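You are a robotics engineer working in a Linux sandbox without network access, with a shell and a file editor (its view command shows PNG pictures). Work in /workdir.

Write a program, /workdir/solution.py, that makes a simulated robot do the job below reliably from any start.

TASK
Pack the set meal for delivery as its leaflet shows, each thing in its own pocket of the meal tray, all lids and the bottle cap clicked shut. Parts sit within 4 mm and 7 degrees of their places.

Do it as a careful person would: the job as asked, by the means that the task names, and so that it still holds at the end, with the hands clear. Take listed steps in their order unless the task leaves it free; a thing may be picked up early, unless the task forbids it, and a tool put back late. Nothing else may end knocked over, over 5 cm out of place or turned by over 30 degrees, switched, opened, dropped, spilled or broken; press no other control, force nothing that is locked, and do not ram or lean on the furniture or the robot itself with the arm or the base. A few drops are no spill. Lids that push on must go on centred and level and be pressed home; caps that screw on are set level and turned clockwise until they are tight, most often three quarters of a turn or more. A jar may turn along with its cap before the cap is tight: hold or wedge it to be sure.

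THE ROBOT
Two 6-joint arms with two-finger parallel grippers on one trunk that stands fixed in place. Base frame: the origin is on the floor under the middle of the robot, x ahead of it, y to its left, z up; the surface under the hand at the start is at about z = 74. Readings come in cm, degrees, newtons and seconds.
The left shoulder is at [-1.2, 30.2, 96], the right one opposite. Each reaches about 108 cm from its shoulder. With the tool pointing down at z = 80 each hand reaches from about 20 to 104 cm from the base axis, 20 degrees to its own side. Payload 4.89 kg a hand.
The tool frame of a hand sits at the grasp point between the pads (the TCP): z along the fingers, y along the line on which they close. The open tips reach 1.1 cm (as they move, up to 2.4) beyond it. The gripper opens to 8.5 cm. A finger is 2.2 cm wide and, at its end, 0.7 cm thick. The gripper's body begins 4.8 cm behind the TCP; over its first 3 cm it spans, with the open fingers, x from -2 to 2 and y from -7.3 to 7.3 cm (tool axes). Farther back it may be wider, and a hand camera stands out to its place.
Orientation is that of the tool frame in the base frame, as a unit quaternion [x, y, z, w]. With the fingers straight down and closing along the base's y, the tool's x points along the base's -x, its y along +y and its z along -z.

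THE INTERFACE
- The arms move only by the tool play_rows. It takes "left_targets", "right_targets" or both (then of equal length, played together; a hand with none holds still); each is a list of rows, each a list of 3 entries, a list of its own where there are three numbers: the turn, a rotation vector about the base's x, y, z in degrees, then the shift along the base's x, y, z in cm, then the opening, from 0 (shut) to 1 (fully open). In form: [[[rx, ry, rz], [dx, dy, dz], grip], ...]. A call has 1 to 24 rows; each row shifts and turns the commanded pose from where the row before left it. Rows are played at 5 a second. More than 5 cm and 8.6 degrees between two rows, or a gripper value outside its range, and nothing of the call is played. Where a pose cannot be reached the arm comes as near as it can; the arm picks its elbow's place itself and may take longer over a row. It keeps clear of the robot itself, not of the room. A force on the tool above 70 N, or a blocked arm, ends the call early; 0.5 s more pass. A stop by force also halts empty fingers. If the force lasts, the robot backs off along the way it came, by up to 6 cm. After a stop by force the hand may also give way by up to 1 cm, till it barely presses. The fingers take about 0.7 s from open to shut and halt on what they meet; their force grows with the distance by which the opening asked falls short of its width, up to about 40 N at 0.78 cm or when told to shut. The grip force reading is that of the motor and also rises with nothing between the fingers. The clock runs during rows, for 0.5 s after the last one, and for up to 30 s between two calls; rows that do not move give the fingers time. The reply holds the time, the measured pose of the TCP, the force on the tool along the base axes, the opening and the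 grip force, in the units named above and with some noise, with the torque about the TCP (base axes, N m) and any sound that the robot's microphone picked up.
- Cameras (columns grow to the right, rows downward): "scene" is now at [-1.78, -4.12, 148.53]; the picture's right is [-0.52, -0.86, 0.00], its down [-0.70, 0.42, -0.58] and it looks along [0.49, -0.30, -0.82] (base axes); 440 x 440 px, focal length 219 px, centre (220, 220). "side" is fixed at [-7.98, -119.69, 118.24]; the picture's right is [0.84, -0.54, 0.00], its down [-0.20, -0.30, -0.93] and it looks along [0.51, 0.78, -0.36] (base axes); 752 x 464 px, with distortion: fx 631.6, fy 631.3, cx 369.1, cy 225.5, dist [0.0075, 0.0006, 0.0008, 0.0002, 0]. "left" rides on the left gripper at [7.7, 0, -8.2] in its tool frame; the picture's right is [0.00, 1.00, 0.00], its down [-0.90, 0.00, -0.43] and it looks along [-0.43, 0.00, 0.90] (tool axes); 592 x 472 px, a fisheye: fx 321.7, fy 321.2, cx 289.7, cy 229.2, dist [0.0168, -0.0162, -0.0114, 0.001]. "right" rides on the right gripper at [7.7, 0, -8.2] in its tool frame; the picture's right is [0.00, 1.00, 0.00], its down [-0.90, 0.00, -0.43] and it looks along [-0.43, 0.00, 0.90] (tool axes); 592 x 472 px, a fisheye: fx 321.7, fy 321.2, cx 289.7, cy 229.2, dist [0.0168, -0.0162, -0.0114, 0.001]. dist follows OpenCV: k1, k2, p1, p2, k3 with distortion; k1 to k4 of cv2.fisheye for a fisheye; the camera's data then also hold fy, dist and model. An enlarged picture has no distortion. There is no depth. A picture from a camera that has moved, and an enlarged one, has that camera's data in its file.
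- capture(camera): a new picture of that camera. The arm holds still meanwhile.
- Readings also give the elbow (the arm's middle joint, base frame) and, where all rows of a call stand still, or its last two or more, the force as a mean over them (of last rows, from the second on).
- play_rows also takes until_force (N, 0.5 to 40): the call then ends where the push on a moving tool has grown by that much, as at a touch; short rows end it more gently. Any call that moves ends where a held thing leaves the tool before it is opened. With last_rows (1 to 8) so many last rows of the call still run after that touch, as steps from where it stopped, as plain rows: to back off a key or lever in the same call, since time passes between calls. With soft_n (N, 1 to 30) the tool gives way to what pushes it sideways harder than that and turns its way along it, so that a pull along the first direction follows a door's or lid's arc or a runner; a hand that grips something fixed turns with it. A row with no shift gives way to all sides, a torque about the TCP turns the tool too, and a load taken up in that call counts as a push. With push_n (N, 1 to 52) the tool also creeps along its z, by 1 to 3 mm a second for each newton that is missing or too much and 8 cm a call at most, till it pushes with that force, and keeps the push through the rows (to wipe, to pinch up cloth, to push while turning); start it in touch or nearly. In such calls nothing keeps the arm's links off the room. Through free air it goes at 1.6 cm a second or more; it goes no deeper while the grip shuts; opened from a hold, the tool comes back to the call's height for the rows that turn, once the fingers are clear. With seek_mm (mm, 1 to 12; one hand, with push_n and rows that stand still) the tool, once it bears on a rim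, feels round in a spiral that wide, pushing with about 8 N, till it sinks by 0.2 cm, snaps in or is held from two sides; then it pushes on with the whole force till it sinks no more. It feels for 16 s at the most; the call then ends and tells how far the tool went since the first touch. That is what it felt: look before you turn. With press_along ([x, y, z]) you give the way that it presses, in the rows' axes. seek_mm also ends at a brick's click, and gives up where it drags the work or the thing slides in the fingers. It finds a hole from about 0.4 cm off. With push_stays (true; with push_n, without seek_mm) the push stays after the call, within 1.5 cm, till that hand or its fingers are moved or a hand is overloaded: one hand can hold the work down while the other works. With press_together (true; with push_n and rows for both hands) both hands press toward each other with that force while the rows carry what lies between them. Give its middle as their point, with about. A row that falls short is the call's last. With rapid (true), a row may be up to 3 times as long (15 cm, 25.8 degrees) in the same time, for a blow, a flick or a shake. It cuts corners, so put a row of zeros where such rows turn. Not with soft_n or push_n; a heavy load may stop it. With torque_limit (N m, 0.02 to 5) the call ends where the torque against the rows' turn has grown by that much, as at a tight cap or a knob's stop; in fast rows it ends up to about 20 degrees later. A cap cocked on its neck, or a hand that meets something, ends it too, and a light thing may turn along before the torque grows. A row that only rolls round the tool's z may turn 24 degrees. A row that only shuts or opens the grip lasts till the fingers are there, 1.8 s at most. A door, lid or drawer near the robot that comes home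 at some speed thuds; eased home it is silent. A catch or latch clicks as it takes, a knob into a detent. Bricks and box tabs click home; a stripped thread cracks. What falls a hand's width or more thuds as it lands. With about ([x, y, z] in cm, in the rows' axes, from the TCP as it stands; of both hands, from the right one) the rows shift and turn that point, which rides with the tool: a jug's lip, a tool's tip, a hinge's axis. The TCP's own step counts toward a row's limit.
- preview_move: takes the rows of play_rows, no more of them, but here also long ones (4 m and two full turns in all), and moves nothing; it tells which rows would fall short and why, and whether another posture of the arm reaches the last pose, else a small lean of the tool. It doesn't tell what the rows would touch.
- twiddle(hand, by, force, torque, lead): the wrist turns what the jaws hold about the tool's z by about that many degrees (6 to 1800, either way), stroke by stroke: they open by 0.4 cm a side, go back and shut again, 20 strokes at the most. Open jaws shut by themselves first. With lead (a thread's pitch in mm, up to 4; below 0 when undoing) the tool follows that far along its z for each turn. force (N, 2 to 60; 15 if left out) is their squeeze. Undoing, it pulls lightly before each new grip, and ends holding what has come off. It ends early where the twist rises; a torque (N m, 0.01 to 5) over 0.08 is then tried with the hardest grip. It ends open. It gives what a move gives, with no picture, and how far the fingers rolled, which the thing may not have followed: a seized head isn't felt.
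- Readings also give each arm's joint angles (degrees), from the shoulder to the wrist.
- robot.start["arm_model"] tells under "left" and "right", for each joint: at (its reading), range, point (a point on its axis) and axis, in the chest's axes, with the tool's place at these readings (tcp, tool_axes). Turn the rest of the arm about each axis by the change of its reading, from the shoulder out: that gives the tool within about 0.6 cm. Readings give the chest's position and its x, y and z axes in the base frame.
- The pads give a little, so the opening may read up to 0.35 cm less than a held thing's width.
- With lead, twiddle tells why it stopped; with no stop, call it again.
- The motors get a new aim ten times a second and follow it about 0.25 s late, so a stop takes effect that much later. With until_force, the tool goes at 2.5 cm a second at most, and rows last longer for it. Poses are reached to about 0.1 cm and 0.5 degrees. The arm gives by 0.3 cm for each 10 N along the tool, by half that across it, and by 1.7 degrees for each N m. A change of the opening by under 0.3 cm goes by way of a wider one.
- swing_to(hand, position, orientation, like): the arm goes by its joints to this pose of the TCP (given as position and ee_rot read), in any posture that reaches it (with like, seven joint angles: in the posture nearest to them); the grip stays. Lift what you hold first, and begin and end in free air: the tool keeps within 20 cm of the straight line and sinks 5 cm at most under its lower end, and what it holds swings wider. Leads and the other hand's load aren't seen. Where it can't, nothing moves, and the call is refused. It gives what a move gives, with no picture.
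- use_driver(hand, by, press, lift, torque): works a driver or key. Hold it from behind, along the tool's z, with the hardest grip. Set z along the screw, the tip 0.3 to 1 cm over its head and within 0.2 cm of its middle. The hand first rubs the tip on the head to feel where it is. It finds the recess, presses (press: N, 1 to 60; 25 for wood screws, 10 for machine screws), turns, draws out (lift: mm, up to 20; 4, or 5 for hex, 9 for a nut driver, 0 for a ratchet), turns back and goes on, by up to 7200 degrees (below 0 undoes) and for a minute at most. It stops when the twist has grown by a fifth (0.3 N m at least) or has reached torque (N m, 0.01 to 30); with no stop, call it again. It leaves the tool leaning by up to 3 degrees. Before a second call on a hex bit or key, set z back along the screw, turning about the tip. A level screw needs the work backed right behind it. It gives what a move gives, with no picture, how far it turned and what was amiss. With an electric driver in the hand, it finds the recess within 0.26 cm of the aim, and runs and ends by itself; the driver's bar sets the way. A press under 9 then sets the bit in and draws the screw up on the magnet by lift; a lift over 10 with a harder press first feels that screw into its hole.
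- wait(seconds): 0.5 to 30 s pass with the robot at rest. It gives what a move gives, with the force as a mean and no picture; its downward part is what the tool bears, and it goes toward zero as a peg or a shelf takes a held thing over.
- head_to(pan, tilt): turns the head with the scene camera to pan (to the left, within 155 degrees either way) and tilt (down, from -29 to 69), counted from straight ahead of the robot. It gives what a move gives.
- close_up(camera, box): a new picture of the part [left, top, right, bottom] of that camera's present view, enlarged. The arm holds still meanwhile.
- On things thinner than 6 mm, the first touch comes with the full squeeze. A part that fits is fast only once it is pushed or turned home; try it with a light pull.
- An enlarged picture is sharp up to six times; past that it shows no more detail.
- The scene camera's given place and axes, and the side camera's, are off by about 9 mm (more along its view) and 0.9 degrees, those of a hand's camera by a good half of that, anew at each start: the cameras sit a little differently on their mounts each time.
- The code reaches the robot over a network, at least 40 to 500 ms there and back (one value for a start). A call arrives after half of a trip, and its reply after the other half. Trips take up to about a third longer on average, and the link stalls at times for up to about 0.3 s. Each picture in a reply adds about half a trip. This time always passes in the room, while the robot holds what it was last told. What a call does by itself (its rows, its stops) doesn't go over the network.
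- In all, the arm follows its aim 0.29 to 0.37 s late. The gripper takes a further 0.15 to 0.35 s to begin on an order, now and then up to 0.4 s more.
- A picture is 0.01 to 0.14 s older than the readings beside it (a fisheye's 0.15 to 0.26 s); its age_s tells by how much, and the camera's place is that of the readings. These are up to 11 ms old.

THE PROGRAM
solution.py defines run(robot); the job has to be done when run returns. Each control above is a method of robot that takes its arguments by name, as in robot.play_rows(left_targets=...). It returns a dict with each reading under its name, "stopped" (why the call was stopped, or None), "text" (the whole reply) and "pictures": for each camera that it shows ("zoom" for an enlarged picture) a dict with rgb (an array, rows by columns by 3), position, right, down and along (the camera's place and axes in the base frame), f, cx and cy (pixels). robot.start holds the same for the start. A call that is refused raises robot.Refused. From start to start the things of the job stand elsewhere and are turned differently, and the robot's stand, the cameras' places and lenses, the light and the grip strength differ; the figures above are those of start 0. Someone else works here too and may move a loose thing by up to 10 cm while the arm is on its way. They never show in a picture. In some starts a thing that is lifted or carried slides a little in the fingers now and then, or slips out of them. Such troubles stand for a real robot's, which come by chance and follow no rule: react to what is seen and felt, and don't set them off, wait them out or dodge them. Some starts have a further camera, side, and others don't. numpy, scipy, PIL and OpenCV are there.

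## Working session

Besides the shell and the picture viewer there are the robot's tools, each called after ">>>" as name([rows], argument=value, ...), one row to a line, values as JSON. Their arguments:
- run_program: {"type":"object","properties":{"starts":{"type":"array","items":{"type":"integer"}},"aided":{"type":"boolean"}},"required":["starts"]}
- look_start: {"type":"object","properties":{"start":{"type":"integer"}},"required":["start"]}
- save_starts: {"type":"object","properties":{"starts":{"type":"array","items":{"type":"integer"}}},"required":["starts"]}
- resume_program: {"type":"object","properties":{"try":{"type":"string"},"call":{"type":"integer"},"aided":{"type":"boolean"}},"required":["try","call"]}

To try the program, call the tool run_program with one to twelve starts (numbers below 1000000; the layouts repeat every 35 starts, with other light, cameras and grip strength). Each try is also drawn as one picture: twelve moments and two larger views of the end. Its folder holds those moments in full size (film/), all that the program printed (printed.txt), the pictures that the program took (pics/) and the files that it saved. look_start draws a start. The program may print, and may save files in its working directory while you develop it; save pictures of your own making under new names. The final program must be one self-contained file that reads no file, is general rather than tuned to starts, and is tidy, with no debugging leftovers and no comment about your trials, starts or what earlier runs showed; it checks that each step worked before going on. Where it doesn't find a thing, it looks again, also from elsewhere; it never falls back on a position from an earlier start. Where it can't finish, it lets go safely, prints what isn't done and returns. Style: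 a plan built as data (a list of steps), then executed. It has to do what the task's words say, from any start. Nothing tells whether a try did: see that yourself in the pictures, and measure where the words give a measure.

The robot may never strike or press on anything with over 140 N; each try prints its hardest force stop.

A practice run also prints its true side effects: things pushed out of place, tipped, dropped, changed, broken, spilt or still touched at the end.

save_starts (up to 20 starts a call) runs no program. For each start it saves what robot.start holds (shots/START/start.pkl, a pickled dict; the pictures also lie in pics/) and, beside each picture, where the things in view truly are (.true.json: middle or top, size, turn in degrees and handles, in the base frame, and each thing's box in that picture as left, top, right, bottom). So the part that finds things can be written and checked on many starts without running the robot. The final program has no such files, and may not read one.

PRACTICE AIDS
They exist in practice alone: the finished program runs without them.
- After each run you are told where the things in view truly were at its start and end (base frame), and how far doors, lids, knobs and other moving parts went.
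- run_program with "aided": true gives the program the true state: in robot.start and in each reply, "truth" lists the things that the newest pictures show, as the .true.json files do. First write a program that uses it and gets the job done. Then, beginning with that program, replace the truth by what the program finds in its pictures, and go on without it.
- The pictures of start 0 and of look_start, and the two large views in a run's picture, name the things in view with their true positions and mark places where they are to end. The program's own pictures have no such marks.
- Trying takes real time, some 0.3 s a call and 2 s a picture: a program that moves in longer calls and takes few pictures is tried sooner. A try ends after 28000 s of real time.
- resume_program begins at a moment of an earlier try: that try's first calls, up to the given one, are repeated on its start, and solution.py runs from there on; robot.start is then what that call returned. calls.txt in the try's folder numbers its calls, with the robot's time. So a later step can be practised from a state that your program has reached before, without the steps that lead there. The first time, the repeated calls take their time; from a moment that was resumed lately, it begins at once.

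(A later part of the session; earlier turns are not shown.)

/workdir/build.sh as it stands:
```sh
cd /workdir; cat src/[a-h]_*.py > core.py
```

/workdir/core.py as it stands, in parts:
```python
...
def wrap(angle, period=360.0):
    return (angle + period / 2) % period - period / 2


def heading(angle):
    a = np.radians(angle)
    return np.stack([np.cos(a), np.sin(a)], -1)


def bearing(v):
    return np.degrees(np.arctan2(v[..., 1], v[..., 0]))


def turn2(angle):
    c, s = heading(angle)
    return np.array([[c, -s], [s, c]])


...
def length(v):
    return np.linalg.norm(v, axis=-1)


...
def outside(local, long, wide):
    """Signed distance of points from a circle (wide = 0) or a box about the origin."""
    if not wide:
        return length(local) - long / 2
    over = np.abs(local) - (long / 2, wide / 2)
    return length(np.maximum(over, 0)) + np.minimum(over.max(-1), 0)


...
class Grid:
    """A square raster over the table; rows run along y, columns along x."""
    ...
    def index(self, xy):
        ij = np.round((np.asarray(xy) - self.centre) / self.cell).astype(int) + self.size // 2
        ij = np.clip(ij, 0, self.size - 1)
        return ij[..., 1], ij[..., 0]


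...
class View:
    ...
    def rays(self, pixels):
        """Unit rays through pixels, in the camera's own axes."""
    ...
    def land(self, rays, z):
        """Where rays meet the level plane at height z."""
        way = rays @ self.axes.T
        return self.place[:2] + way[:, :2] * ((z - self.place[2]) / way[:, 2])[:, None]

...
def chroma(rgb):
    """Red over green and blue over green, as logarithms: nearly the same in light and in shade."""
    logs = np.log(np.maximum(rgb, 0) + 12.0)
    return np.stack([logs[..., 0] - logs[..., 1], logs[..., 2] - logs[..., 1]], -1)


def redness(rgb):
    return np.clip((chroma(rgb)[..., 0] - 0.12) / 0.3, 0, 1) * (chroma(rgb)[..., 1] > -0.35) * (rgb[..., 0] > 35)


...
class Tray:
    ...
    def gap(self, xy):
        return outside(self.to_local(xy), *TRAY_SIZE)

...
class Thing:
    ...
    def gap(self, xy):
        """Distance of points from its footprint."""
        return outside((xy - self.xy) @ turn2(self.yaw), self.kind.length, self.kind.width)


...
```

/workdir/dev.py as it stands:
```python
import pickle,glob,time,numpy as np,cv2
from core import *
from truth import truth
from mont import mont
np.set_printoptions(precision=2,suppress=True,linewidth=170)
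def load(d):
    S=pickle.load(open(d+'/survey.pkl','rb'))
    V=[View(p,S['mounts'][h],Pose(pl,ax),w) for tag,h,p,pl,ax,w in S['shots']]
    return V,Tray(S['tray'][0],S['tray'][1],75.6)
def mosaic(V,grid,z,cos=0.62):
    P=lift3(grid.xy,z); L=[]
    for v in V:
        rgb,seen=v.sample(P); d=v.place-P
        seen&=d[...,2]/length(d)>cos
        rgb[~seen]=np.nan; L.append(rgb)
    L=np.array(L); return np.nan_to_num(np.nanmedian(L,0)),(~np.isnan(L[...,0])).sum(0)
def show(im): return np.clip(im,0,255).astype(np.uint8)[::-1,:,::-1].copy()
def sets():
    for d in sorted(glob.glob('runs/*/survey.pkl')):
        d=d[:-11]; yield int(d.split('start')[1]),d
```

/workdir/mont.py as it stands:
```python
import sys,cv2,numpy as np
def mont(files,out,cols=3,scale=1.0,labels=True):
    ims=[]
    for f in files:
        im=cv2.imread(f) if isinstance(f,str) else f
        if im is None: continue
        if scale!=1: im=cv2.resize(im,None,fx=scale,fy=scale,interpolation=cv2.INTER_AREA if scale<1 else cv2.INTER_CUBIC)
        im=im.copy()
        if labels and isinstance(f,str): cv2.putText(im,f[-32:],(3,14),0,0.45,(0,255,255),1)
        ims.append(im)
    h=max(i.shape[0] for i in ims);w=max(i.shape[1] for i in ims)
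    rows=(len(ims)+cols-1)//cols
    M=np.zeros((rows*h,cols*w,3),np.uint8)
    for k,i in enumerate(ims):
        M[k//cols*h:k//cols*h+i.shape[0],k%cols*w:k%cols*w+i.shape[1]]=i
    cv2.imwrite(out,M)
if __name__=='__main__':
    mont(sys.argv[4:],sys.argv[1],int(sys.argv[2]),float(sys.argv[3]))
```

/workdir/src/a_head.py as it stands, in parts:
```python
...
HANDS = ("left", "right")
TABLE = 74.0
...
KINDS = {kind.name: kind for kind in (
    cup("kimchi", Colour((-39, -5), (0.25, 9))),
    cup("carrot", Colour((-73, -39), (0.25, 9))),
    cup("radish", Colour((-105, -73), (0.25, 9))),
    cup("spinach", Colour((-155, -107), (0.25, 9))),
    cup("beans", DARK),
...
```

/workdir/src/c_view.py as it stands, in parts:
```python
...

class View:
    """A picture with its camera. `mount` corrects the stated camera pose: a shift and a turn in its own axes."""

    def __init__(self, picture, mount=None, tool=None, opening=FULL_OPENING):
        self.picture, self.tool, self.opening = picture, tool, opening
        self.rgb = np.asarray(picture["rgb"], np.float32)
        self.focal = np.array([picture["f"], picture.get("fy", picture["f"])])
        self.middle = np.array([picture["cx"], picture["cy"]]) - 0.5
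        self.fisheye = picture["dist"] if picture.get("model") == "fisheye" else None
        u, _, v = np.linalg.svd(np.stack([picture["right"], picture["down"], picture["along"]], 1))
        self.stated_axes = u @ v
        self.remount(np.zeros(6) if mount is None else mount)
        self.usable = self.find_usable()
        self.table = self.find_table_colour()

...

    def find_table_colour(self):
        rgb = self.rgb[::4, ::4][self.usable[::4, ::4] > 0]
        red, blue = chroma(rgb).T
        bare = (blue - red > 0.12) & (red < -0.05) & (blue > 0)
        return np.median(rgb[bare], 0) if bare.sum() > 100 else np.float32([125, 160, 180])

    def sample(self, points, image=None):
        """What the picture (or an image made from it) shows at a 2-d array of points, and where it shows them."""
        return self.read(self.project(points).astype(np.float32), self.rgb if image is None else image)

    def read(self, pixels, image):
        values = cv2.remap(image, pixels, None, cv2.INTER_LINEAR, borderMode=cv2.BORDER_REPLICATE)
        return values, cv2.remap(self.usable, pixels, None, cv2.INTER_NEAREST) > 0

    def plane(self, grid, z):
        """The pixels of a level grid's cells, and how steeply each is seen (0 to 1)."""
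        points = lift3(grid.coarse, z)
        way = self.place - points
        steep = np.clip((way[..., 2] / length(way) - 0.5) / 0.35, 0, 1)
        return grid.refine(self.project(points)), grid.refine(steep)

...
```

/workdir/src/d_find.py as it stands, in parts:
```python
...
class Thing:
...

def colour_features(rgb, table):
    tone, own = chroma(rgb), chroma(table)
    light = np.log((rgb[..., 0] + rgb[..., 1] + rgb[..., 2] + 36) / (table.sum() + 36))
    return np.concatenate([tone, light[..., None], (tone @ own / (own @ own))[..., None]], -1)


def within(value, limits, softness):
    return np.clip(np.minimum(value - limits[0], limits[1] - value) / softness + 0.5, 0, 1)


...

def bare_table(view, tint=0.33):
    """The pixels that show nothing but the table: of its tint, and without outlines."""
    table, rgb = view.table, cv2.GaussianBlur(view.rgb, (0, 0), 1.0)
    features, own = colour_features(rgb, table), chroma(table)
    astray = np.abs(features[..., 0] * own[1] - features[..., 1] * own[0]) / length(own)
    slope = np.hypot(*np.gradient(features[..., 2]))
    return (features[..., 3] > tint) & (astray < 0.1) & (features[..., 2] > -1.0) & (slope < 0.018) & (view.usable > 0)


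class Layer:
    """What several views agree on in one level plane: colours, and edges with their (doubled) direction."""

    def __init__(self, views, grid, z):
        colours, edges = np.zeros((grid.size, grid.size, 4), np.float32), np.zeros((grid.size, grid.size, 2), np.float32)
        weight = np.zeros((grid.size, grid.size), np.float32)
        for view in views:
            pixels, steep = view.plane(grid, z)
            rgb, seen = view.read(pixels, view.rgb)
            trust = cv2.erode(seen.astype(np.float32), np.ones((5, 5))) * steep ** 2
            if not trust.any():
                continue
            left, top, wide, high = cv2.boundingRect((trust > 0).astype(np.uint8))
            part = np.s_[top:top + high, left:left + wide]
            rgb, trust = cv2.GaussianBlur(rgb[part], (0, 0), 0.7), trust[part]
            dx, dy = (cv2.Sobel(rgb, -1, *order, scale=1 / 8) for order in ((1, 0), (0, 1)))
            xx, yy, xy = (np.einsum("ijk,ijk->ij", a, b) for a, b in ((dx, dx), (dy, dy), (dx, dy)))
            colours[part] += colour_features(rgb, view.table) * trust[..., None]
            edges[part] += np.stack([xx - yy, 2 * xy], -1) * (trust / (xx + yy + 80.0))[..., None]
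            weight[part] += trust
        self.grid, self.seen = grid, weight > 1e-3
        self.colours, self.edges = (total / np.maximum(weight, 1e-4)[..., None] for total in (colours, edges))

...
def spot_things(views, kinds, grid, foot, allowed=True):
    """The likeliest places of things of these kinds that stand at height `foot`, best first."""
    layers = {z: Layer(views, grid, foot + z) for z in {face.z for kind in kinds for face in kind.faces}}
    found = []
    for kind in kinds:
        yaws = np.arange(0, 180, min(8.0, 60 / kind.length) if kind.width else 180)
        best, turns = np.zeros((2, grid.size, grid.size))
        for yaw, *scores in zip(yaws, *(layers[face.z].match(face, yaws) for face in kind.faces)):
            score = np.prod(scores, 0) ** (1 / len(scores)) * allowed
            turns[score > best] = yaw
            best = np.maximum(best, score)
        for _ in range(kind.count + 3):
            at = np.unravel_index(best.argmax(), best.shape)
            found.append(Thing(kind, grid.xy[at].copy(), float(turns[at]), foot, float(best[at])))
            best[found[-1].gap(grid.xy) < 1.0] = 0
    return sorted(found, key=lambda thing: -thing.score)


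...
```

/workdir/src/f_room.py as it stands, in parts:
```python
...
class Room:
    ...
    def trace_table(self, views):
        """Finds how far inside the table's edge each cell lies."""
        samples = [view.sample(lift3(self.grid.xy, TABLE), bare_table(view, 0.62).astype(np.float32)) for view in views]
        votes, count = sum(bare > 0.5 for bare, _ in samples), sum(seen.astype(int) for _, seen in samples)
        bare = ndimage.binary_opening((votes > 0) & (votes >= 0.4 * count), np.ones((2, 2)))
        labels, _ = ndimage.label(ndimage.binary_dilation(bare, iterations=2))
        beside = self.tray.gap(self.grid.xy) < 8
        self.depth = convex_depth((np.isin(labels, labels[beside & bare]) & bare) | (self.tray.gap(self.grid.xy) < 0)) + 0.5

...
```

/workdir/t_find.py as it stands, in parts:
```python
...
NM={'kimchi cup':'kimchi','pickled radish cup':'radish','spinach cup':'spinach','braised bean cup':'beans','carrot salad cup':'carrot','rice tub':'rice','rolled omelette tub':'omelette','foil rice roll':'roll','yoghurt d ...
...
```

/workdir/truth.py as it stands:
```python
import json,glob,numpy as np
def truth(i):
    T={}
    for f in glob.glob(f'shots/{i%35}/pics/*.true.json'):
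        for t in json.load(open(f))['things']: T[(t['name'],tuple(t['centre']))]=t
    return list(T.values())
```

View /tmp/m1.png

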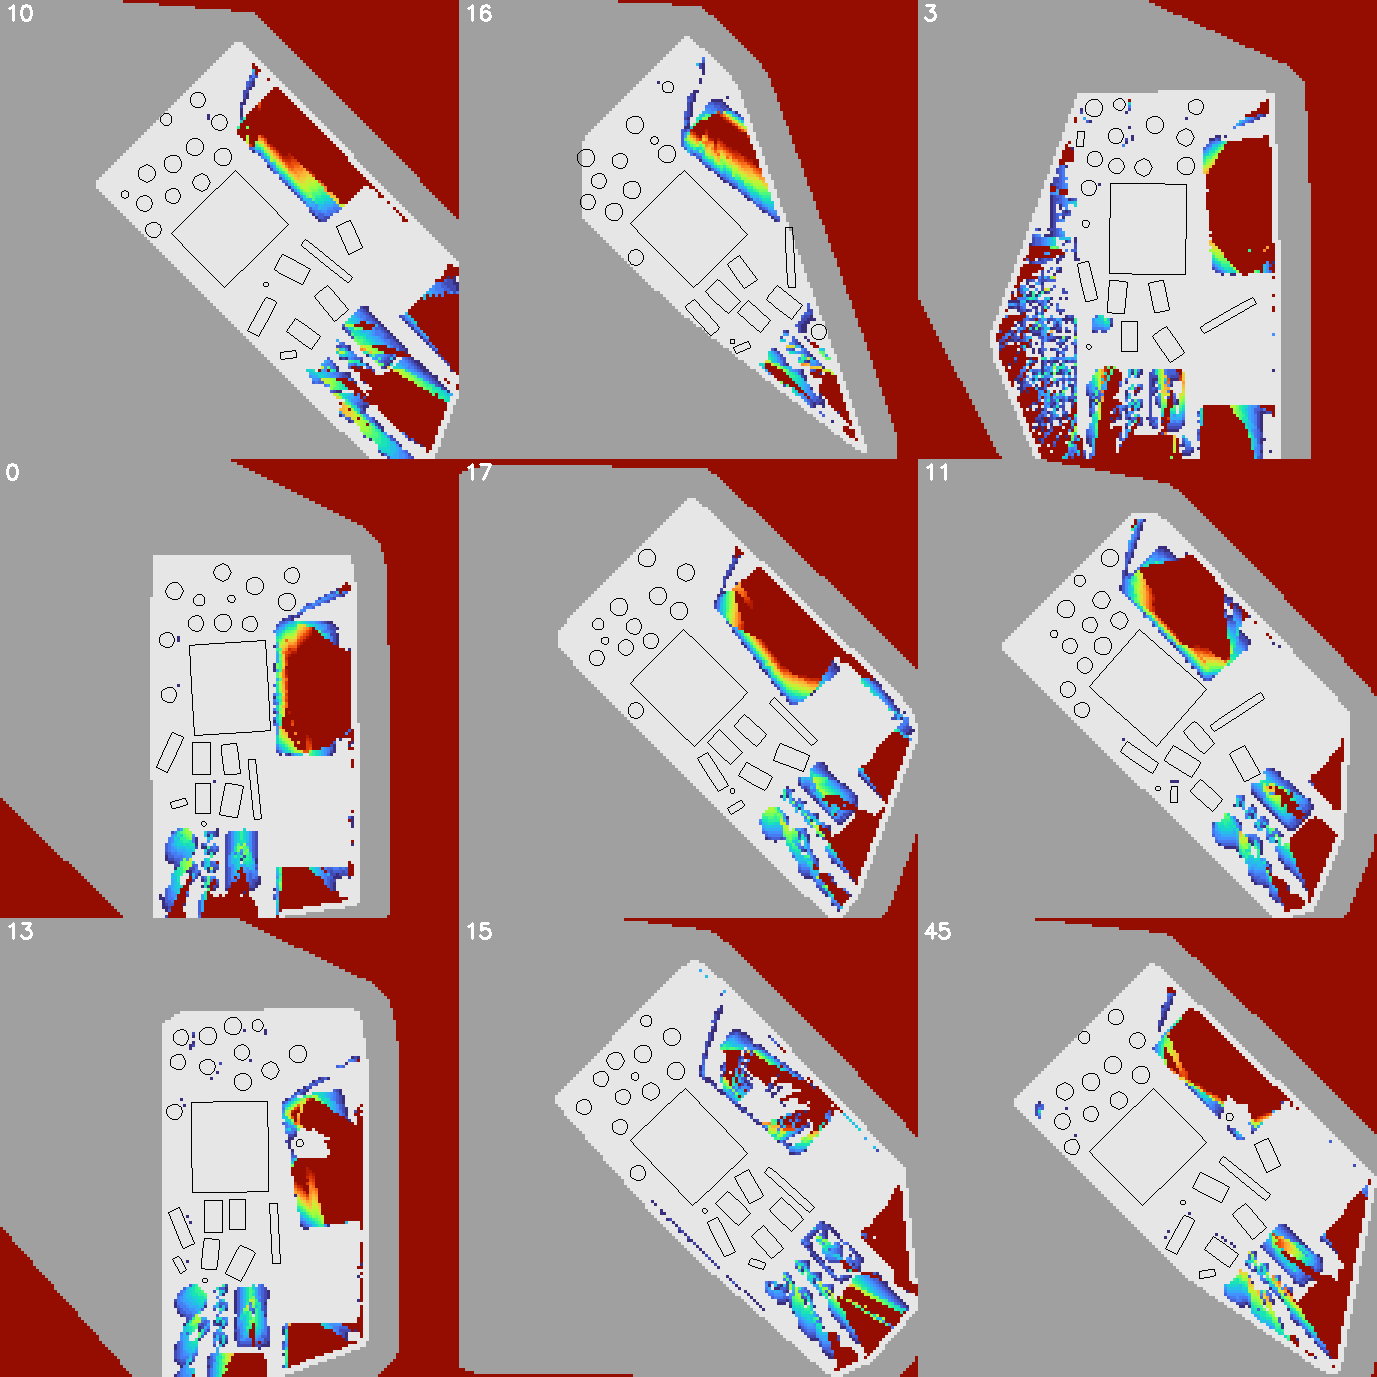

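```bash
cd /workdir && cat > t_col.py <<'E'
from dev import *
for s,d in sets():
    V,tray=load(d); S=pickle.load(open(d+'/survey.pkl','rb'))
    for h in HANDS:
        W=[v for v,sh in zip(V,S['shots']) if sh[1]==h]
        if not W: continue
        tb=np.array([np.r_[chroma(v.table),v.table.mean()] for v in W])
        wh=[];fl=[];gr=[];rd=[]
        for v in W:
            rgb=cv2.GaussianBlur(v.rgb,(0,0),1.5)[::3,::3]; u=v.usable[::3,::3]>0
            vv,uu=np.mgrid[:v.rgb.shape[0]:3,:v.rgb.shape[1]:3]
            xy=v.land(v.rays(np.stack([uu,vv],-1).reshape(-1,2).astype(float)),74).reshape(*uu.shape,2)
            n=np.array([1.,0]) if s%35 in (0,3,13,6) else heading(45)
            dep=(xy-tray.xy)@n; lat=(xy-tray.xy)@np.array([-n[1],n[0]])
            m=u&(dep>24)&(dep<45)&(np.abs(lat)<10)&(rgb.max(-1)<250)&(rgb.mean(-1)>v.table.mean()*0.9)
            if m.sum()>100: wh.append(np.r_[np.median(chroma(rgb[m]),0),np.median(rgb[m].mean(-1))/v.table.mean()])
            m=u&(dep<-30)&(dep>-45)
            if m.sum()>100: fl.append(np.r_[np.median(chroma(rgb[m]),0),np.median(rgb[m].mean(-1))/v.table.mean()])
            m=u&(redness(rgb)>0.9)&(tray.gap(xy)<-1)
            if m.sum()>100: rd.append(np.median(chroma(rgb[m]),0))
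        md=lambda a: np.median(a,0) if len(a) else np.zeros(3)*np.nan
        print(s,h[0],'table',md(tb),'sd',tb.std(0),'white',md(wh),'floor',md(fl),'t-w',md(tb)[:2]-md(wh)[:2],'red',md(rd))
E
python3 t_col.py
```

```text
10 l table [ -0.18   0.08 202.67] sd [ 0.02  0.01 12.86] white [ 0.02 -0.02  1.09] floor [ 0.01 -0.02  0.77] t-w [-0.2  0.1] red [ 0.68 -0.1 ]
10 r table [ -0.19   0.1  165.67] sd [ 0.01  0.01 14.55] white [-0.01 -0.    1.33] floor [-0.01  0.02  0.76] t-w [-0.18  0.1 ] red [ 0.8 -0.1]
16 l table [ -0.17   0.05 154.33] sd [ 0.02  0.01 27.24] white [ 0.05 -0.07  1.4 ] floor [ 0.03 -0.08  0.79] t-w [-0.22  0.12] red [ 0.69 -0.14]
16 r table [ -0.22   0.09 167.  ] sd [0.01 0.01 9.44] white [-0.   -0.03  1.38] floor [-0.02 -0.03  0.8 ] t-w [-0.22  0.12] red [ 0.79 -0.12]
3 r table [ -0.27   0.14 177.67] sd [ 0.05  0.03 15.52] white [0.02 0.   1.18] floor [-0.09  0.06  0.92] t-w [-0.29  0.14] red [ 0.75 -0.04]
0 r table [ -0.25   0.15 161.67] sd [ 0.03  0.03 22.63] white [-0.01 -0.    1.5 ] floor [-0.05  0.05  0.7 ] t-w [-0.23  0.15] red [ 0.76 -0.04]
17 l table [ -0.21   0.11 179.83] sd [ 0.02  0.02 14.71] white [ 0.02 -0.01  1.28] floor [-0.02  0.03  0.77] t-w [-0.23  0.13] red [ 0.69 -0.03]
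17 r table [ -0.23   0.14 148.  ] sd [ 0.04  0.02 11.58] white [-0.02  0.01  1.45] floor [-0.07  0.05  0.8 ] t-w [-0.21  0.13] red [ 0.74 -0.02]
11 l table [ -0.18   0.1  143.67] sd [ 0.02  0.01 14.04] white [ 0.02 -0.04  1.37] floor [ 0.03 -0.02  0.7 ] t-w [-0.21  0.14] red [ 0.74 -0.1 ]
11 r table [ -0.16   0.08 161.17] sd [ 0.02  0.01 18.5 ] white [ 0.04 -0.06  1.35] floor [ 0.05 -0.04  0.66] t-w [-0.21  0.13] red [ 0.89 -0.14]
13 r table [ -0.22   0.12 149.  ] sd [ 0.02  0.02 22.38] white [ 0.   -0.02  1.5 ] floor [-0.01  0.02  0.74] t-w [-0.22  0.13] red [ 0.76 -0.08]
15 l table [ -0.21   0.11 156.33] sd [ 0.02  0.01 10.33] white [ 0.02 -0.02  1.42] floor [-0.03  0.03  0.74] t-w [-0.24  0.12] red [ 0.69 -0.04]
15 r table [ -0.24   0.16 147.33] sd [ 0.07  0.04 13.27] white [-0.07  0.04  1.46] floor [-0.13  0.09  0.91] t-w [-0.17  0.12] red [0.67 0.  ]
45 l table [ -0.2    0.08 152.83] sd [0.02 0.01 8.22] white [-0.02 -0.03  1.36] floor [-0.02 -0.02  0.67] t-w [-0.18  0.11] red [ 0.68 -0.11]
45 r table [ -0.16   0.07 155.5 ] sd [ 0.01  0.01 14.39] white [ 0.05 -0.05  1.4 ] floor [ 0.05 -0.04  0.8 ] t-w [-0.21  0.12] red [ 0.86 -0.14]
6 r table [ -0.2    0.07 156.17] sd [ 0.02  0.01 20.55] white [ 0.02 -0.05  1.46] floor [ 0.01 -0.05  0.67] t-w [-0.22  0.13] red [ 0.81 -0.14]
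```

```bash
cd /workdir && python3 - <<'E'
s=open('src/c_view.py').read()
a=s.index('    def find_table_colour'); b=s.index('    def sample(self')
s=s[:a]+'''    def balance(self):
        """Takes the colour cast out by the table's known tint; returns how light the table is."""
        rgb = cv2.blur(self.rgb, (3, 3))[::4, ::4][self.usable[::4, ::4] > 0]
        tone = chroma(rgb)
        blueness = tone[:, 1] - tone[:, 0]
        bare = (blueness > 0.12) & (tone[:, 1] > -0.02) & (rgb[:, 1] > 70) & (rgb[:, 2] < 252)
        if bare.sum() < 150:
            return 160.0
        bare &= np.abs(blueness - np.percentile(blueness[bare], 70)) < 0.08
        red, blue = np.clip(TABLE_TINT - np.median(tone[bare], 0), -0.15, 0.15)
        self.rgb = (self.rgb + 12) * np.exp([red, 0, blue]).astype(np.float32) - 12
        return float(np.median(rgb[bare, 1]))

'''+s[b:]
s=s.replace("self.table = self.find_table_colour()","self.table_light = self.balance()")
s=s.replace('''class View:''','''TABLE_TINT = np.float32([-0.22, 0.125])  # the blue table's chroma under white light


class View:''')
open('src/c_view.py','w').write(s)
s=open('src/d_find.py').read()
a=s.index('def colour_features'); b=s.index('def within')
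s=s[:a]+'''def colour_features(rgb, table_light):
    tone = chroma(rgb)
    light = np.log((rgb[..., 0] + rgb[..., 1] + rgb[..., 2] + 36) / (3 * table_light + 28))
    return np.concatenate([tone, light[..., None], (tone @ TABLE_TINT / (TABLE_TINT @ TABLE_TINT))[..., None]], -1)


'''+s[b:]
a=s.index('def bare_table'); b=s.index('class Layer')
s=s[:a]+'''def bare_table(view, tint=0.4):
    """The pixels that show nothing but the table: of its tint, and without outlines."""
    features = colour_features(cv2.GaussianBlur(view.rgb, (0, 0), 1.0), view.table_light)
    astray = length(features[..., :2] - features[..., 3:] * TABLE_TINT)
    slope = np.hypot(*np.gradient(features[..., 2]))
    return (features[..., 3] > tint) & (astray < 0.08) & (features[..., 2] > -1.0) & (slope < 0.022) & (view.usable > 0)


def bare_share(views, grid, tint):
    """For each cell, the share of the views of it that show bare table there."""
    votes = count = 0
    for view in views:
        bare, seen = view.read(view.plane(grid, TABLE)[0], bare_table(view, tint).astype(np.float32))
        votes, count = votes + bare * seen, count + seen
    return votes / np.maximum(count, 1)


'''+s[b:]
s=s.replace("colour_features(rgb, view.table)","colour_features(rgb, view.table_light)")
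s=s.replace('''    found = []
    for kind in kinds:''','''    bare = np.minimum(4 * bare_share(views, grid, 0.5), 1)
    found = []
    for kind in kinds:''')
s=s.replace('''        for _ in range(kind.count + 3):
            at = np.unravel_index(best.argmax(), best.shape)
            found.append(Thing(kind, grid.xy[at].copy(), float(turns[at]), foot, float(best[at])))
            best[found[-1].gap(grid.xy) < 1.0] = 0
''','''        for _ in range(kind.count + 7):
            at = np.unravel_index(best.argmax(), best.shape)
            thing = Thing(kind, grid.xy[at].copy(), float(turns[at]), foot, float(best[at]))
            gap = thing.gap(grid.xy)
            best[gap < 1.0] = 0
            if foot == TABLE:
                thing.score *= min(0.3 + 1.4 * bare[(gap > 1.0) & (gap < 2.5)].mean(), 1)
            found.append(thing)
''')
open('src/d_find.py','w').write(s)
s=open('src/f_room.py').read()
a=s.index('        samples = [view.sample'); b=s.index('        labels, _')
s=s[:a]+'''        bare = ndimage.binary_opening(bare_share(views, self.grid, 0.6) > 0.3, np.ones((2, 2)))
'''+s[b:]
open('src/f_room.py','w').write(s)
E
cat > t_feat.py <<'E'
from dev import *
from t_find import NM
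from collections import defaultdict
D=defaultdict(list)
for s,d in sets():
    V,tray=load(d)
    for t in truth(s):
        if t['name'] not in NM: continue
        k=KINDS[NM[t['name']]]; c=np.array(t['centre'][:2]); yaw=t['yaw']+90*(k.name=='seaweed')
        g=Grid(c,12,0.25)
        for i,f in enumerate(k.faces):
            L=Layer(V,g,74+f.z); m=outside((g.xy-c)@turn2(yaw),f.length,f.width)<-0.15*(f.width or f.length)
            x=np.median(L.colours[m],0)
            D[k.name,i].append([wrap(bearing(x[:2])-(180 if k.name=='seaweed' else 0))+(180 if k.name=='seaweed' else 0),length(x[:2]),x[2],x[3]])
for (n,i),a in D.items():
    a=np.array(a); print(n,i,len(a),'hue',np.percentile(a[:,0],[0,50,100]).round(),'sat',np.percentile(a[:,1],[0,50,100]),'light',np.percentile(a[:,2],[0,50,100]),'tint',np.percentile(a[:,3],[0,50,100]))
E
sh build.sh; export OPENBLAS_NUM_THREADS=1; python3 t_feat.py;  python3 t_hull.py
```

```text
kimchi 0 10 hue [-30. -26. -20.] sat [0.42 0.73 0.97] light [-0.29 -0.18 -0.  ] tint [-3.86 -2.89 -1.64]
radish 0 10 hue [-88. -84. -80.] sat [0.56 0.68 0.85] light [-0.01  0.09  0.3 ] tint [-2.14 -1.55 -1.27]
spinach 0 10 hue [-131. -125. -124.] sat [0.53 0.65 0.77] light [-0.76 -0.53 -0.38] tint [0.17 0.23 0.49]
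beans 0 10 hue [-35. -27.  25.] sat [0.04 0.09 0.14] light [-1.28 -0.98 -0.67] tint [-0.56 -0.34 -0.1 ]
carrot 0 10 hue [-61. -55. -47.] sat [0.51 0.65 0.73] light [-0.16 -0.05  0.2 ] tint [-2.6  -2.31 -1.82]
rice 0 10 hue [-125.  -27.  167.] sat [0.   0.02 0.06] light [0.21 0.27 0.36] tint [-0.24 -0.02  0.21]
omelette 0 10 hue [-101.  -84.  -66.] sat [0.11 0.2  0.26] light [0.21 0.28 0.34] tint [-0.65 -0.47 -0.18]
roll 0 10 hue [-60. 116. 160.] sat [0.   0.03 0.06] light [0.25 0.35 0.46] tint [-0.22  0.05  0.24]
yoghurt 0 10 hue [-151. -147. -146.] sat [0.68 0.99 1.05] light [-1.27 -0.99 -0.3 ] tint [1.4  1.84 2.11]
soy 0 10 hue [-23. -12.  29.] sat [0.02 0.08 0.15] light [-1.06 -0.7  -0.25] tint [-0.61 -0.31 -0.04]
soy 1 10 hue [-117.  -27.  160.] sat [0.   0.03 0.12] light [0.22 0.35 0.46] tint [-0.48 -0.06  0.19]
seaweed 0 10 hue [179. 181. 185.] sat [0.25 0.38 0.5 ] light [-0.05  0.04  0.23] tint [0.86 1.3  1.73]
seaweed 1 10 hue [176. 181. 185.] sat [0.3  0.41 0.51] light [-0.71 -0.32 -0.03] tint [1.08 1.43 1.67]
cutlery 0 10 hue [-81. -70. -62.] sat [0.25 0.3  0.44] light [0.08 0.13 0.16] tint [-1.44 -0.89 -0.62]
cup lid 0 30 hue [143. 157. 164.] sat [0.07 0.09 0.12] light [-0.15  0.01  0.13] tint [0.26 0.34 0.49]
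3 0.4 10.7 0.6 kimch 0.89/0.33 carro 0.92/0.37 radis 0.95/0.27 spina 0.92/0.37 beans 0.72/0.36 rice 0.88/0.55 omele 0.40/0.32 ERR53.7 cup l 0.79/0.30 tub l 0.38/0.37 roll 0.58/0.53 ERR34.0 yoghu 0.87/0.29 soy 0.56/0.23 seawe 0.25/0.21 ERR59.8 cutle 0.96/0.34 cap 0.36/0.32 
0 0.5 11.1 0.7 kimch 0.87/0.26 carro 0.94/0.35 radis 0.91/0.35 spina 0.89/0.35 beans 0.73/0.35 rice 0.87/0.49 omele 0.85/0.37 cup l 0.79/0.38 tub l 0.52/0.40 roll 0.84/0.55 yoghu 0.88/0.06 soy 0.78/0.27 seawe 0.58/0.30 cutle 0.95/0.38 cap 0.84/0.29 
17 0.5 11.5 0.8 kimch 0.84/0.21 carro 0.92/0.21 radis 0.92/0.43 spina 0.86/0.11 beans 0.73/0.41 rice 0.86/0.46 omele 0.90/0.39 cup l 0.78/0.47 tub l 0.64/0.42 roll 0.85/0.56 ERR0.5 yoghu 0.83/0.06 soy 0.70/0.23 seawe 0.62/0.26 cutle 0.93/0.36 cap 0.92/0.46 
11 0.5 11.0 0.7 kimch 0.86/0.30 carro 0.90/0.29 radis 0.91/0.38 spina 0.86/0.41 beans 0.60/0.42 rice 0.86/0.53 omele 0.88/0.36 cup l 0.80/0.42 tub l 0.58/0.42 roll 0.88/0.57 ERR0.6 yoghu 0.84/0.00 soy 0.66/0.28 seawe 0.65/0.27 cutle 0.96/0.36 cap 0.88/0.34 
45 0.4 10.9 0.7 kimch 0.86/0.28 carro 0.90/0.42 radis 0.89/0.18 spina 0.91/0.22 beans 0.76/0.42 rice 0.86/0.49 omele 0.79/0.38 cup l 0.80/0.43 tub l 0.67/0.53 roll 0.82/0.58 yoghu 0.82/0.43 soy 0.31/0.27 ERR1.3 seawe 0.53/0.49 ERR1.9 cutle 0.93/0.37 cap 0.85/0.36 
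10 0.6 11.7 1.0 kimch 0.83/0.30 carro 0.89/0.48 radis 0.90/0.38 spina 0.92/0.32 beans 0.81/0.46 rice 0.74/0.43 omele 0.85/0.39 cup l 0.84/0.49 tub l 0.77/0.52 roll 0.82/0.54 ERR0.6 yoghu 0.92/0.36 soy 0.69/0.28 seawe 0.50/0.37 cutle 0.89/0.37 cap 0.84/0.43 
16 0.5 11.4 0.8 kimch 0.86/0.30 carro 0.92/0.34 radis 0.92/0.53 spina 0.88/0.36 beans 0.77/0.52 rice 0.87/0.50 omele 0.88/0.35 cup l 0.78/0.48 tub l 0.56/0.52 roll 0.87/0.52 ERR0.6 yoghu 0.88/0.00 soy 0.65/0.25 seawe 0.53/0.39 cutle 0.77/0.32 cap 0.89/0.42 
13 0.4 10.7 0.6 kimch 0.89/0.30 carro 0.90/0.27 radis 0.92/0.43 spina 0.88/0.42 beans 0.78/0.29 rice 0.91/0.50 omele 0.89/0.35 cup l 0.81/0.35 tub l 0.53/0.40 roll 0.88/0.55 ERR0.5 yoghu 0.90/0.28 soy 0.43/0.27 seawe 0.51/0.42 cutle 0.95/0.42 cap 0.88/0.48 
15 0.6 11.3 0.9 kimch 0.88/0.26 carro 0.92/0.30 radis 0.91/0.34 spina 0.88/0.18 beans 0.86/0.34 rice 0.89/0.43 omele 0.83/0.34 cup l 0.79/0.46 tub l 0.69/0.43 roll 0.83/0.58 yoghu 0.87/0.18 soy 0.74/0.27 seawe 0.57/0.32 cutle 0.93/0.38 cap 0.90/0.40 
```

View /tmp/m1.png

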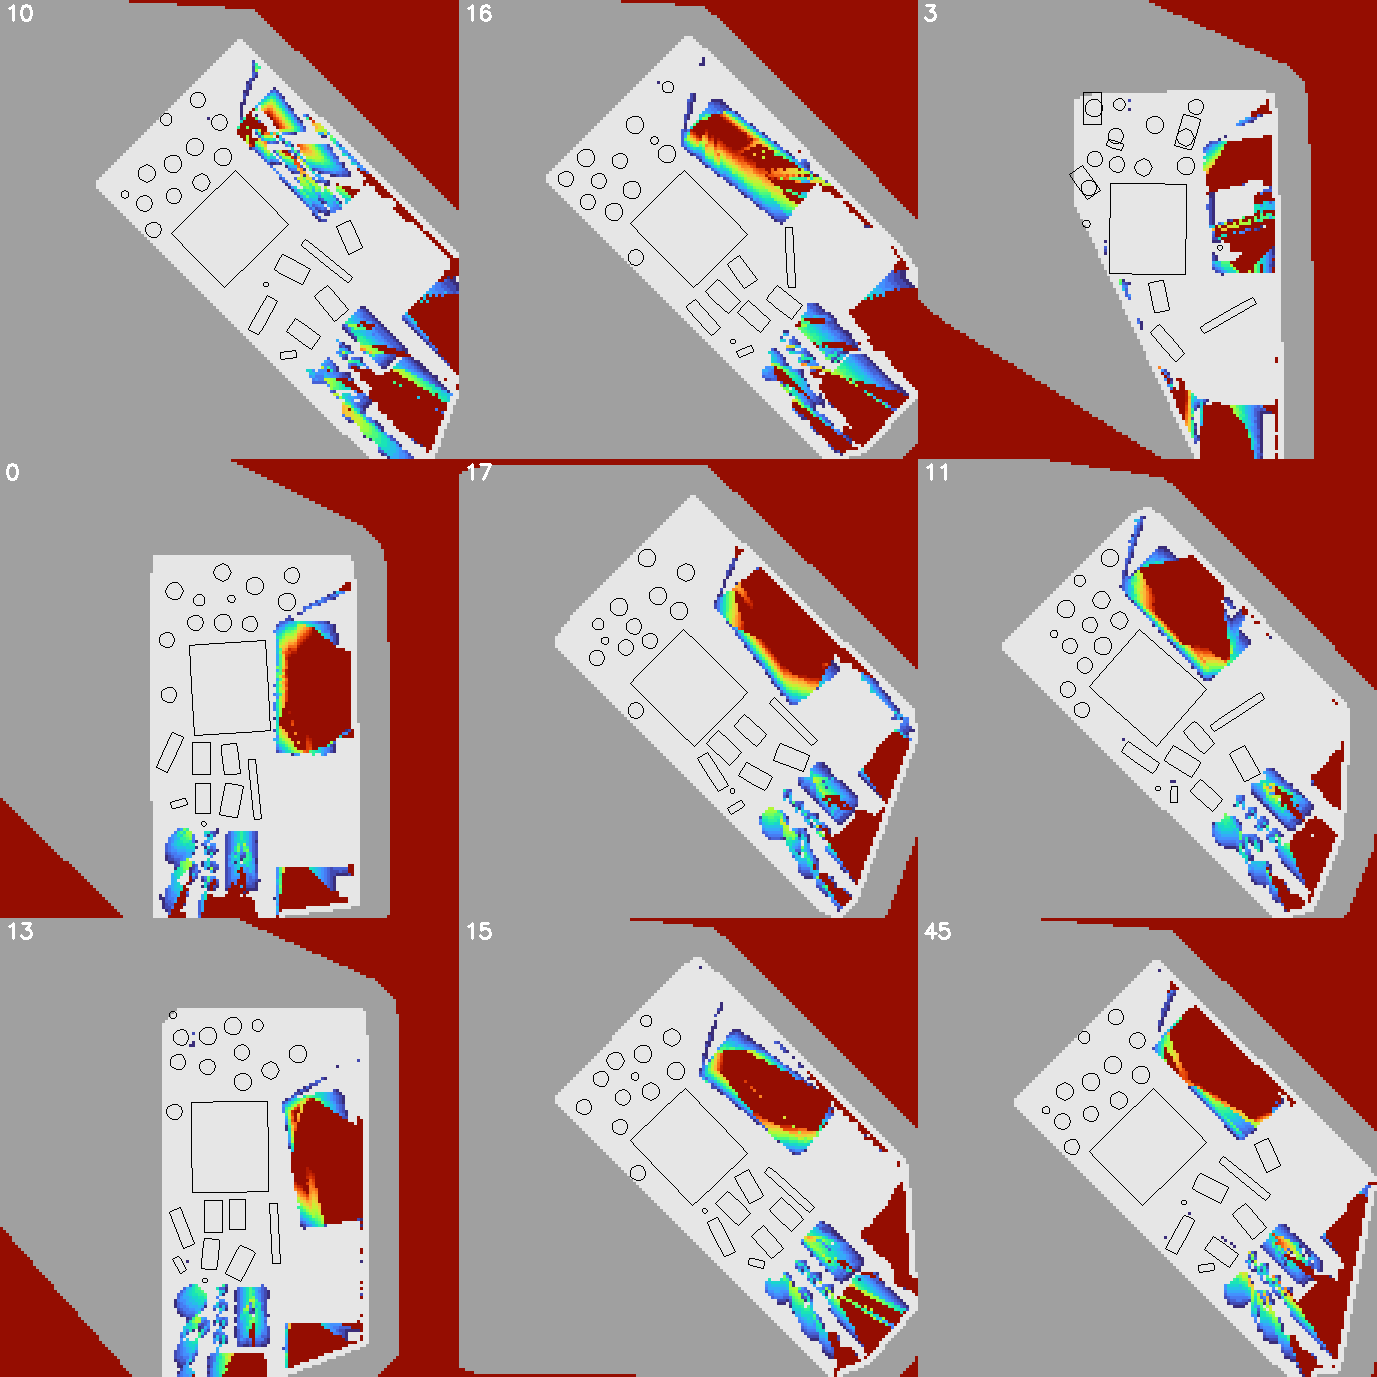

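```bash
cd /workdir && cat > t_col.py <<'E'
from dev import *
for s,d in sets():
    if s not in (10,3,15): continue
    V,tray=load(d); S=pickle.load(open(d+'/survey.pkl','rb'))
    print(s)
    for v,sh in zip(V,S['shots']):
        raw=np.float32(v.picture['rgb']); rgb=cv2.GaussianBlur(raw,(0,0),1.5)[::3,::3]; u=v.usable[::3,::3]>0
        vv,uu=np.mgrid[:v.rgb.shape[0]:3,:v.rgb.shape[1]:3]
        xy=v.land(v.rays(np.stack([uu,vv],-1).reshape(-1,2).astype(float)),74).reshape(*uu.shape,2)
        n=np.array([1.,0]) if s%35 in (0,3,13,6) else heading(45)
        dep=(xy-tray.xy)@n; lat=(xy-tray.xy)@np.array([-n[1],n[0]])
        m=u&(dep>24)&(dep<45)&(np.abs(lat)<10)&(rgb.max(-1)<250)&(rgb.mean(-1)>150)
        w=np.median(chroma(rgb[m]),0) if m.sum()>100 else ''
        m=u&(np.abs(dep)<12)&(np.abs(lat)>17)&(np.abs(lat)<40)&(rgb[...,2]>rgb[...,0]+8)
        o=''
        for lo,hi in ((60,120),(120,160),(160,200),(200,230),(230,256)):
            k=m&(rgb[...,1]>=lo)&(rgb[...,1]<hi)
            o+=' %5d %s'%(k.sum(),'%.2f,%.2f'%tuple(np.median(chroma(rgb[k]),0)) if k.sum()>30 else '          ')
        print(sh[1][0],o,'white',w,'mean',raw.mean((0,1)).round())
E
python3 t_col.py
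```

```text
10
l    101 -0.20,0.11   261 -0.23,0.14   538 -0.21,0.11   694 -0.17,0.08  1004 -0.13,0.02 white [ 0.06 -0.03] mean [164. 164. 165.]
l    194 -0.17,0.10   318 -0.23,0.14   606 -0.18,0.08   809 -0.15,0.06  1610 -0.12,0.04 white  mean [149. 145. 146.]
l    240 -0.17,0.09   498 -0.22,0.12  1454 -0.22,0.10   769 -0.15,0.06  1600 -0.11,0.04 white  mean [143. 142. 144.]
l    183 -0.23,0.14   281 -0.20,0.10  1317 -0.21,0.09   634 -0.13,0.05    20            white  mean [134. 123. 124.]
l    282 -0.23,0.14  1067 -0.24,0.13   691 -0.21,0.10  1397 -0.14,0.06    43 -0.11,0.05 white [ 0.   -0.02] mean [136. 119. 119.]
l     82 -0.14,0.07    84 -0.14,0.07   235 -0.08,0.03  1374 -0.12,0.05   629 -0.09,0.04 white [ 0.03 -0.04] mean [157. 158. 159.]
l     60 -0.15,0.07    52 -0.13,0.06    90 -0.13,0.05   111 -0.07,0.02  1274 -0.08,0.00 white [ 0.03 -0.04] mean [191. 191. 189.]
l     22               17               26               48 -0.12,0.05   130 -0.11,0.05 white [ 0.07 -0.06] mean [186. 182. 179.]
l     38 -0.14,0.09    46 -0.10,0.05   161 -0.08,0.02   821 -0.12,0.05    43 -0.08,0.04 white [ 0.04 -0.03] mean [135. 138. 138.]
l    106 -0.19,0.11   139 -0.12,0.06   366 -0.09,0.03  1405 -0.15,0.07   587 -0.12,0.05 white [ 0.05 -0.04] mean [157. 161. 164.]
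l    211 -0.20,0.12   348 -0.22,0.11   949 -0.18,0.09  1208 -0.17,0.07   462 -0.13,0.05 white [ 0.02 -0.03] mean [150. 152. 154.]
l     85 -0.20,0.11   146 -0.20,0.11   422 -0.20,0.10   726 -0.19,0.08   179 -0.13,0.05 white [-0.   -0.02] mean [139. 137. 137.]
l    145 -0.19,0.10   173 -0.18,0.09  1519 -0.20,0.08   400 -0.18,0.07     0            white  mean [118. 120. 122.]
l    141 -0.15,0.09   147 -0.13,0.07   555 -0.13,0.06  2296 -0.17,0.07   121 -0.08,0.04 white  mean [128. 132. 134.]
l    107 -0.12,0.08    97 -0.12,0.06   327 -0.08,0.03  2193 -0.13,0.06   245 -0.08,0.04 white [ 0.03 -0.02] mean [119. 123. 123.]
r   1753 -0.25,0.16   589 -0.16,0.09  1560 -0.15,0.08    16                9            white [-0.01 -0.  ] mean [115. 115. 120.]
r    696 -0.25,0.17   295 -0.12,0.08   716 -0.12,0.07   783 -0.09,0.06    49 -0.03,0.02 white [-0.01 -0.  ] mean [126. 122. 126.]
r    613 -0.20,0.14   257 -0.09,0.05   976 -0.13,0.08    19                0            white [-0.01 -0.  ] mean [111. 110. 114.]
r    341 -0.26,0.17   155 -0.07,0.04   360 -0.16,0.09     0                0            white [-0.01 -0.  ] mean [100.  91.  95.]
r    434 -0.23,0.14   641 -0.22,0.12   206 -0.17,0.09     0                0            white [-0.01 -0.  ] mean [87. 75. 77.]
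r    513 -0.23,0.15  1171 -0.22,0.13  1215 -0.18,0.10     0                0            white [ 0.   -0.01] mean [132. 141. 147.]
r    112 -0.14,0.09   309 -0.10,0.06  2606 -0.14,0.08   495 -0.11,0.07    61 -0.03,0.01 white [-0.01 -0.  ] mean [134. 139. 145.]
r   1423 -0.24,0.16   845 -0.18,0.11   991 -0.15,0.09   987 -0.13,0.08    23            white [-0.01 -0.  ] mean [131. 131. 136.]
r    337 -0.22,0.14   858 -0.23,0.13   964 -0.17,0.09   115 -0.15,0.08    10            white [-0.01 -0.  ] mean [114. 115. 120.]
r    126 -0.19,0.12   256 -0.14,0.09  1098 -0.18,0.10   697 -0.16,0.09     0            white  mean [124. 128. 134.]
r     50 -0.17,0.10   109 -0.09,0.06   782 -0.17,0.09     0                0            white  mean [110. 116. 120.]
r     59 -0.21,0.13   132 -0.20,0.11   334 -0.18,0.09     1                0            white  mean [ 98. 101. 104.]
r     26               78 -0.13,0.08   188 -0.20,0.10     2                0            white  mean [91. 93. 96.]
r     70 -0.19,0.11   230 -0.18,0.10   333 -0.21,0.11     3                0            white  mean [78. 80. 83.]
3
r    782 -0.32,0.21  1368 -0.34,0.21   257 -0.16,0.09   397 -0.27,0.11   863 -0.25,0.05 white [0.03 0.  ] mean [139. 150. 160.]
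r    302 -0.32,0.21   450 -0.33,0.21   176 -0.16,0.08    95 -0.20,0.09   974 -0.15,0.00 white [0.04 0.  ] mean [141. 147. 156.]
r    432 -0.30,0.20   338 -0.32,0.20   195 -0.14,0.07    78 -0.24,0.09   841 -0.21,0.00 white [0.02 0.  ] mean [145. 156. 163.]
r     95 -0.28,0.19    36 -0.28,0.18    42 -0.21,0.14    76 -0.26,0.10   386 -0.21,0.01 white [0.04 0.  ] mean [135. 131. 138.]
r    171 -0.24,0.19   149 -0.27,0.20   232 -0.33,0.19   393 -0.32,0.16    71 -0.30,0.08 white  mean [122. 110. 118.]
r      0               31 -0.25,0.17   116 -0.29,0.17    82 -0.16,0.09     0            white  mean [153. 179. 191.]
r     16                8                7               12              105 -0.15,0.00 white [-0.05  0.01] mean [158. 181. 191.]
r    125 -0.27,0.16   242 -0.21,0.13   936 -0.29,0.17  2118 -0.28,0.16   107 -0.23,0.08 white [ 0.02 -0.  ] mean [114. 128. 140.]
r    199 -0.30,0.19   597 -0.33,0.19   900 -0.31,0.18  1252 -0.30,0.16    79 -0.26,0.05 white [ 0.03 -0.  ] mean [138. 148. 157.]
r    488 -0.30,0.20   781 -0.33,0.21   358 -0.25,0.15  1169 -0.23,0.13   392 -0.06,0.01 white [-0.05  0.01] mean [135. 148. 159.]
r    123 -0.22,0.13   129 -0.22,0.14   287 -0.24,0.14   797 -0.23,0.11  1822 -0.19,0.05 white [-0.06  0.01] mean [142. 162. 174.]
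r    179 -0.31,0.20   524 -0.32,0.20   994 -0.31,0.18   821 -0.24,0.10   806 -0.16,0.01 white  mean [155. 179. 189.]
r    135 -0.28,0.19   143 -0.32,0.21   318 -0.26,0.15   433 -0.28,0.12  1379 -0.26,0.02 white [0.04 0.  ] mean [149. 163. 172.]
r   1018 -0.33,0.21  1160 -0.33,0.21   266 -0.22,0.12   684 -0.27,0.12   449 -0.25,0.08 white [0.02 0.  ] mean [133. 144. 156.]
r    183 -0.27,0.18   737 -0.33,0.20  1268 -0.32,0.19   872 -0.31,0.17   128 -0.27,0.06 white  mean [121. 132. 143.]
15
r   1240 -0.38,0.25  1144 -0.35,0.20   964 -0.26,0.14    45 -0.07,0.04     3            white [-0.07  0.04] mean [102. 116. 130.]
r     56 -0.33,0.23    52 -0.29,0.18   235 -0.25,0.14     0                0            white [-0.07  0.04] mean [104. 106. 117.]
r   1206 -0.36,0.25   478 -0.29,0.18   715 -0.25,0.14   330 -0.08,0.04    31 -0.07,0.04 white [-0.07  0.04] mean [111. 123. 137.]
r    460 -0.38,0.26   317 -0.28,0.18  1070 -0.22,0.13   407 -0.11,0.06    40 -0.07,0.04 white [-0.07  0.04] mean [105. 114. 127.]
r    461 -0.35,0.25   388 -0.35,0.19   514 -0.29,0.15    77 -0.07,0.04     3            white [-0.07  0.04] mean [91. 89. 99.]
l    251 -0.22,0.15   569 -0.21,0.12  1578 -0.18,0.09    11                0            white [ 0.02 -0.02] mean [133. 136. 141.]
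l    601 -0.25,0.18  1492 -0.24,0.12   883 -0.18,0.09     0                0            white  mean [106. 100. 106.]
l    516 -0.23,0.15  1248 -0.26,0.13  1878 -0.14,0.07    51 -0.06,0.04     0            white  mean [111. 111. 117.]
l    408 -0.28,0.19   811 -0.24,0.12  2003 -0.15,0.08    36 -0.07,0.05     0            white  mean [121. 120. 125.]
l   1019 -0.27,0.18  1719 -0.26,0.13   645 -0.17,0.08     0                0            white [ 0.02 -0.02] mean [104.  92.  97.]
l    196 -0.21,0.15   409 -0.16,0.10  1187 -0.15,0.08     1                0            white [ 0.02 -0.02] mean [102. 111. 117.]
l    330 -0.23,0.15  1375 -0.21,0.11   983 -0.14,0.08     0                0            white [ 0.02 -0.02] mean [ 87.  94. 100.]
l    282 -0.22,0.15  1094 -0.19,0.10  1259 -0.14,0.08     2                0            white [ 0.02 -0.02] mean [ 91. 101. 107.]
r    211 -0.31,0.22   656 -0.33,0.21  1417 -0.23,0.13   591 -0.20,0.12   112 -0.07,0.03 white  mean [108. 132. 147.]
r    182 -0.32,0.19   344 -0.32,0.19  1009 -0.32,0.16   365 -0.25,0.13    37 -0.06,0.02 white  mean [105. 121. 134.]
r    250 -0.33,0.19   622 -0.34,0.18   866 -0.29,0.15    85 -0.08,0.04     0            white  mean [ 87. 100. 111.]
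r    353 -0.33,0.22  1015 -0.34,0.20  1776 -0.29,0.16    37 -0.08,0.04     5            white [-0.06  0.03] mean [ 95. 113. 128.]
r    329 -0.38,0.25   713 -0.34,0.21   228 -0.32,0.18     0                0            white [-0.06  0.03] mean [114. 132. 146.]
r    474 -0.39,0.26   169 -0.24,0.14    43 -0.26,0.15     0                0            white [-0.07  0.04] mean [120. 134. 147.]
r    373 -0.33,0.21   618 -0.34,0.19  1438 -0.31,0.16     3                1            white  mean [ 93. 109. 122.]
r    334 -0.35,0.24  1150 -0.30,0.18  1500 -0.25,0.14   121 -0.08,0.04     4            white [-0.07  0.04] mean [107. 131. 148.]
r    124 -0.27,0.19   822 -0.30,0.18  1940 -0.25,0.14   377 -0.08,0.04    17            white [-0.07  0.04] mean [106. 124. 139.]
r    192 -0.28,0.19   404 -0.27,0.18  1708 -0.25,0.14   319 -0.08,0.04   121 -0.07,0.04 white [-0.08  0.04] mean [113. 131. 147.]
r    321 -0.33,0.22   894 -0.28,0.17  1107 -0.22,0.12   112 -0.08,0.04     4            white [-0.07  0.04] mean [100. 124. 141.]
```

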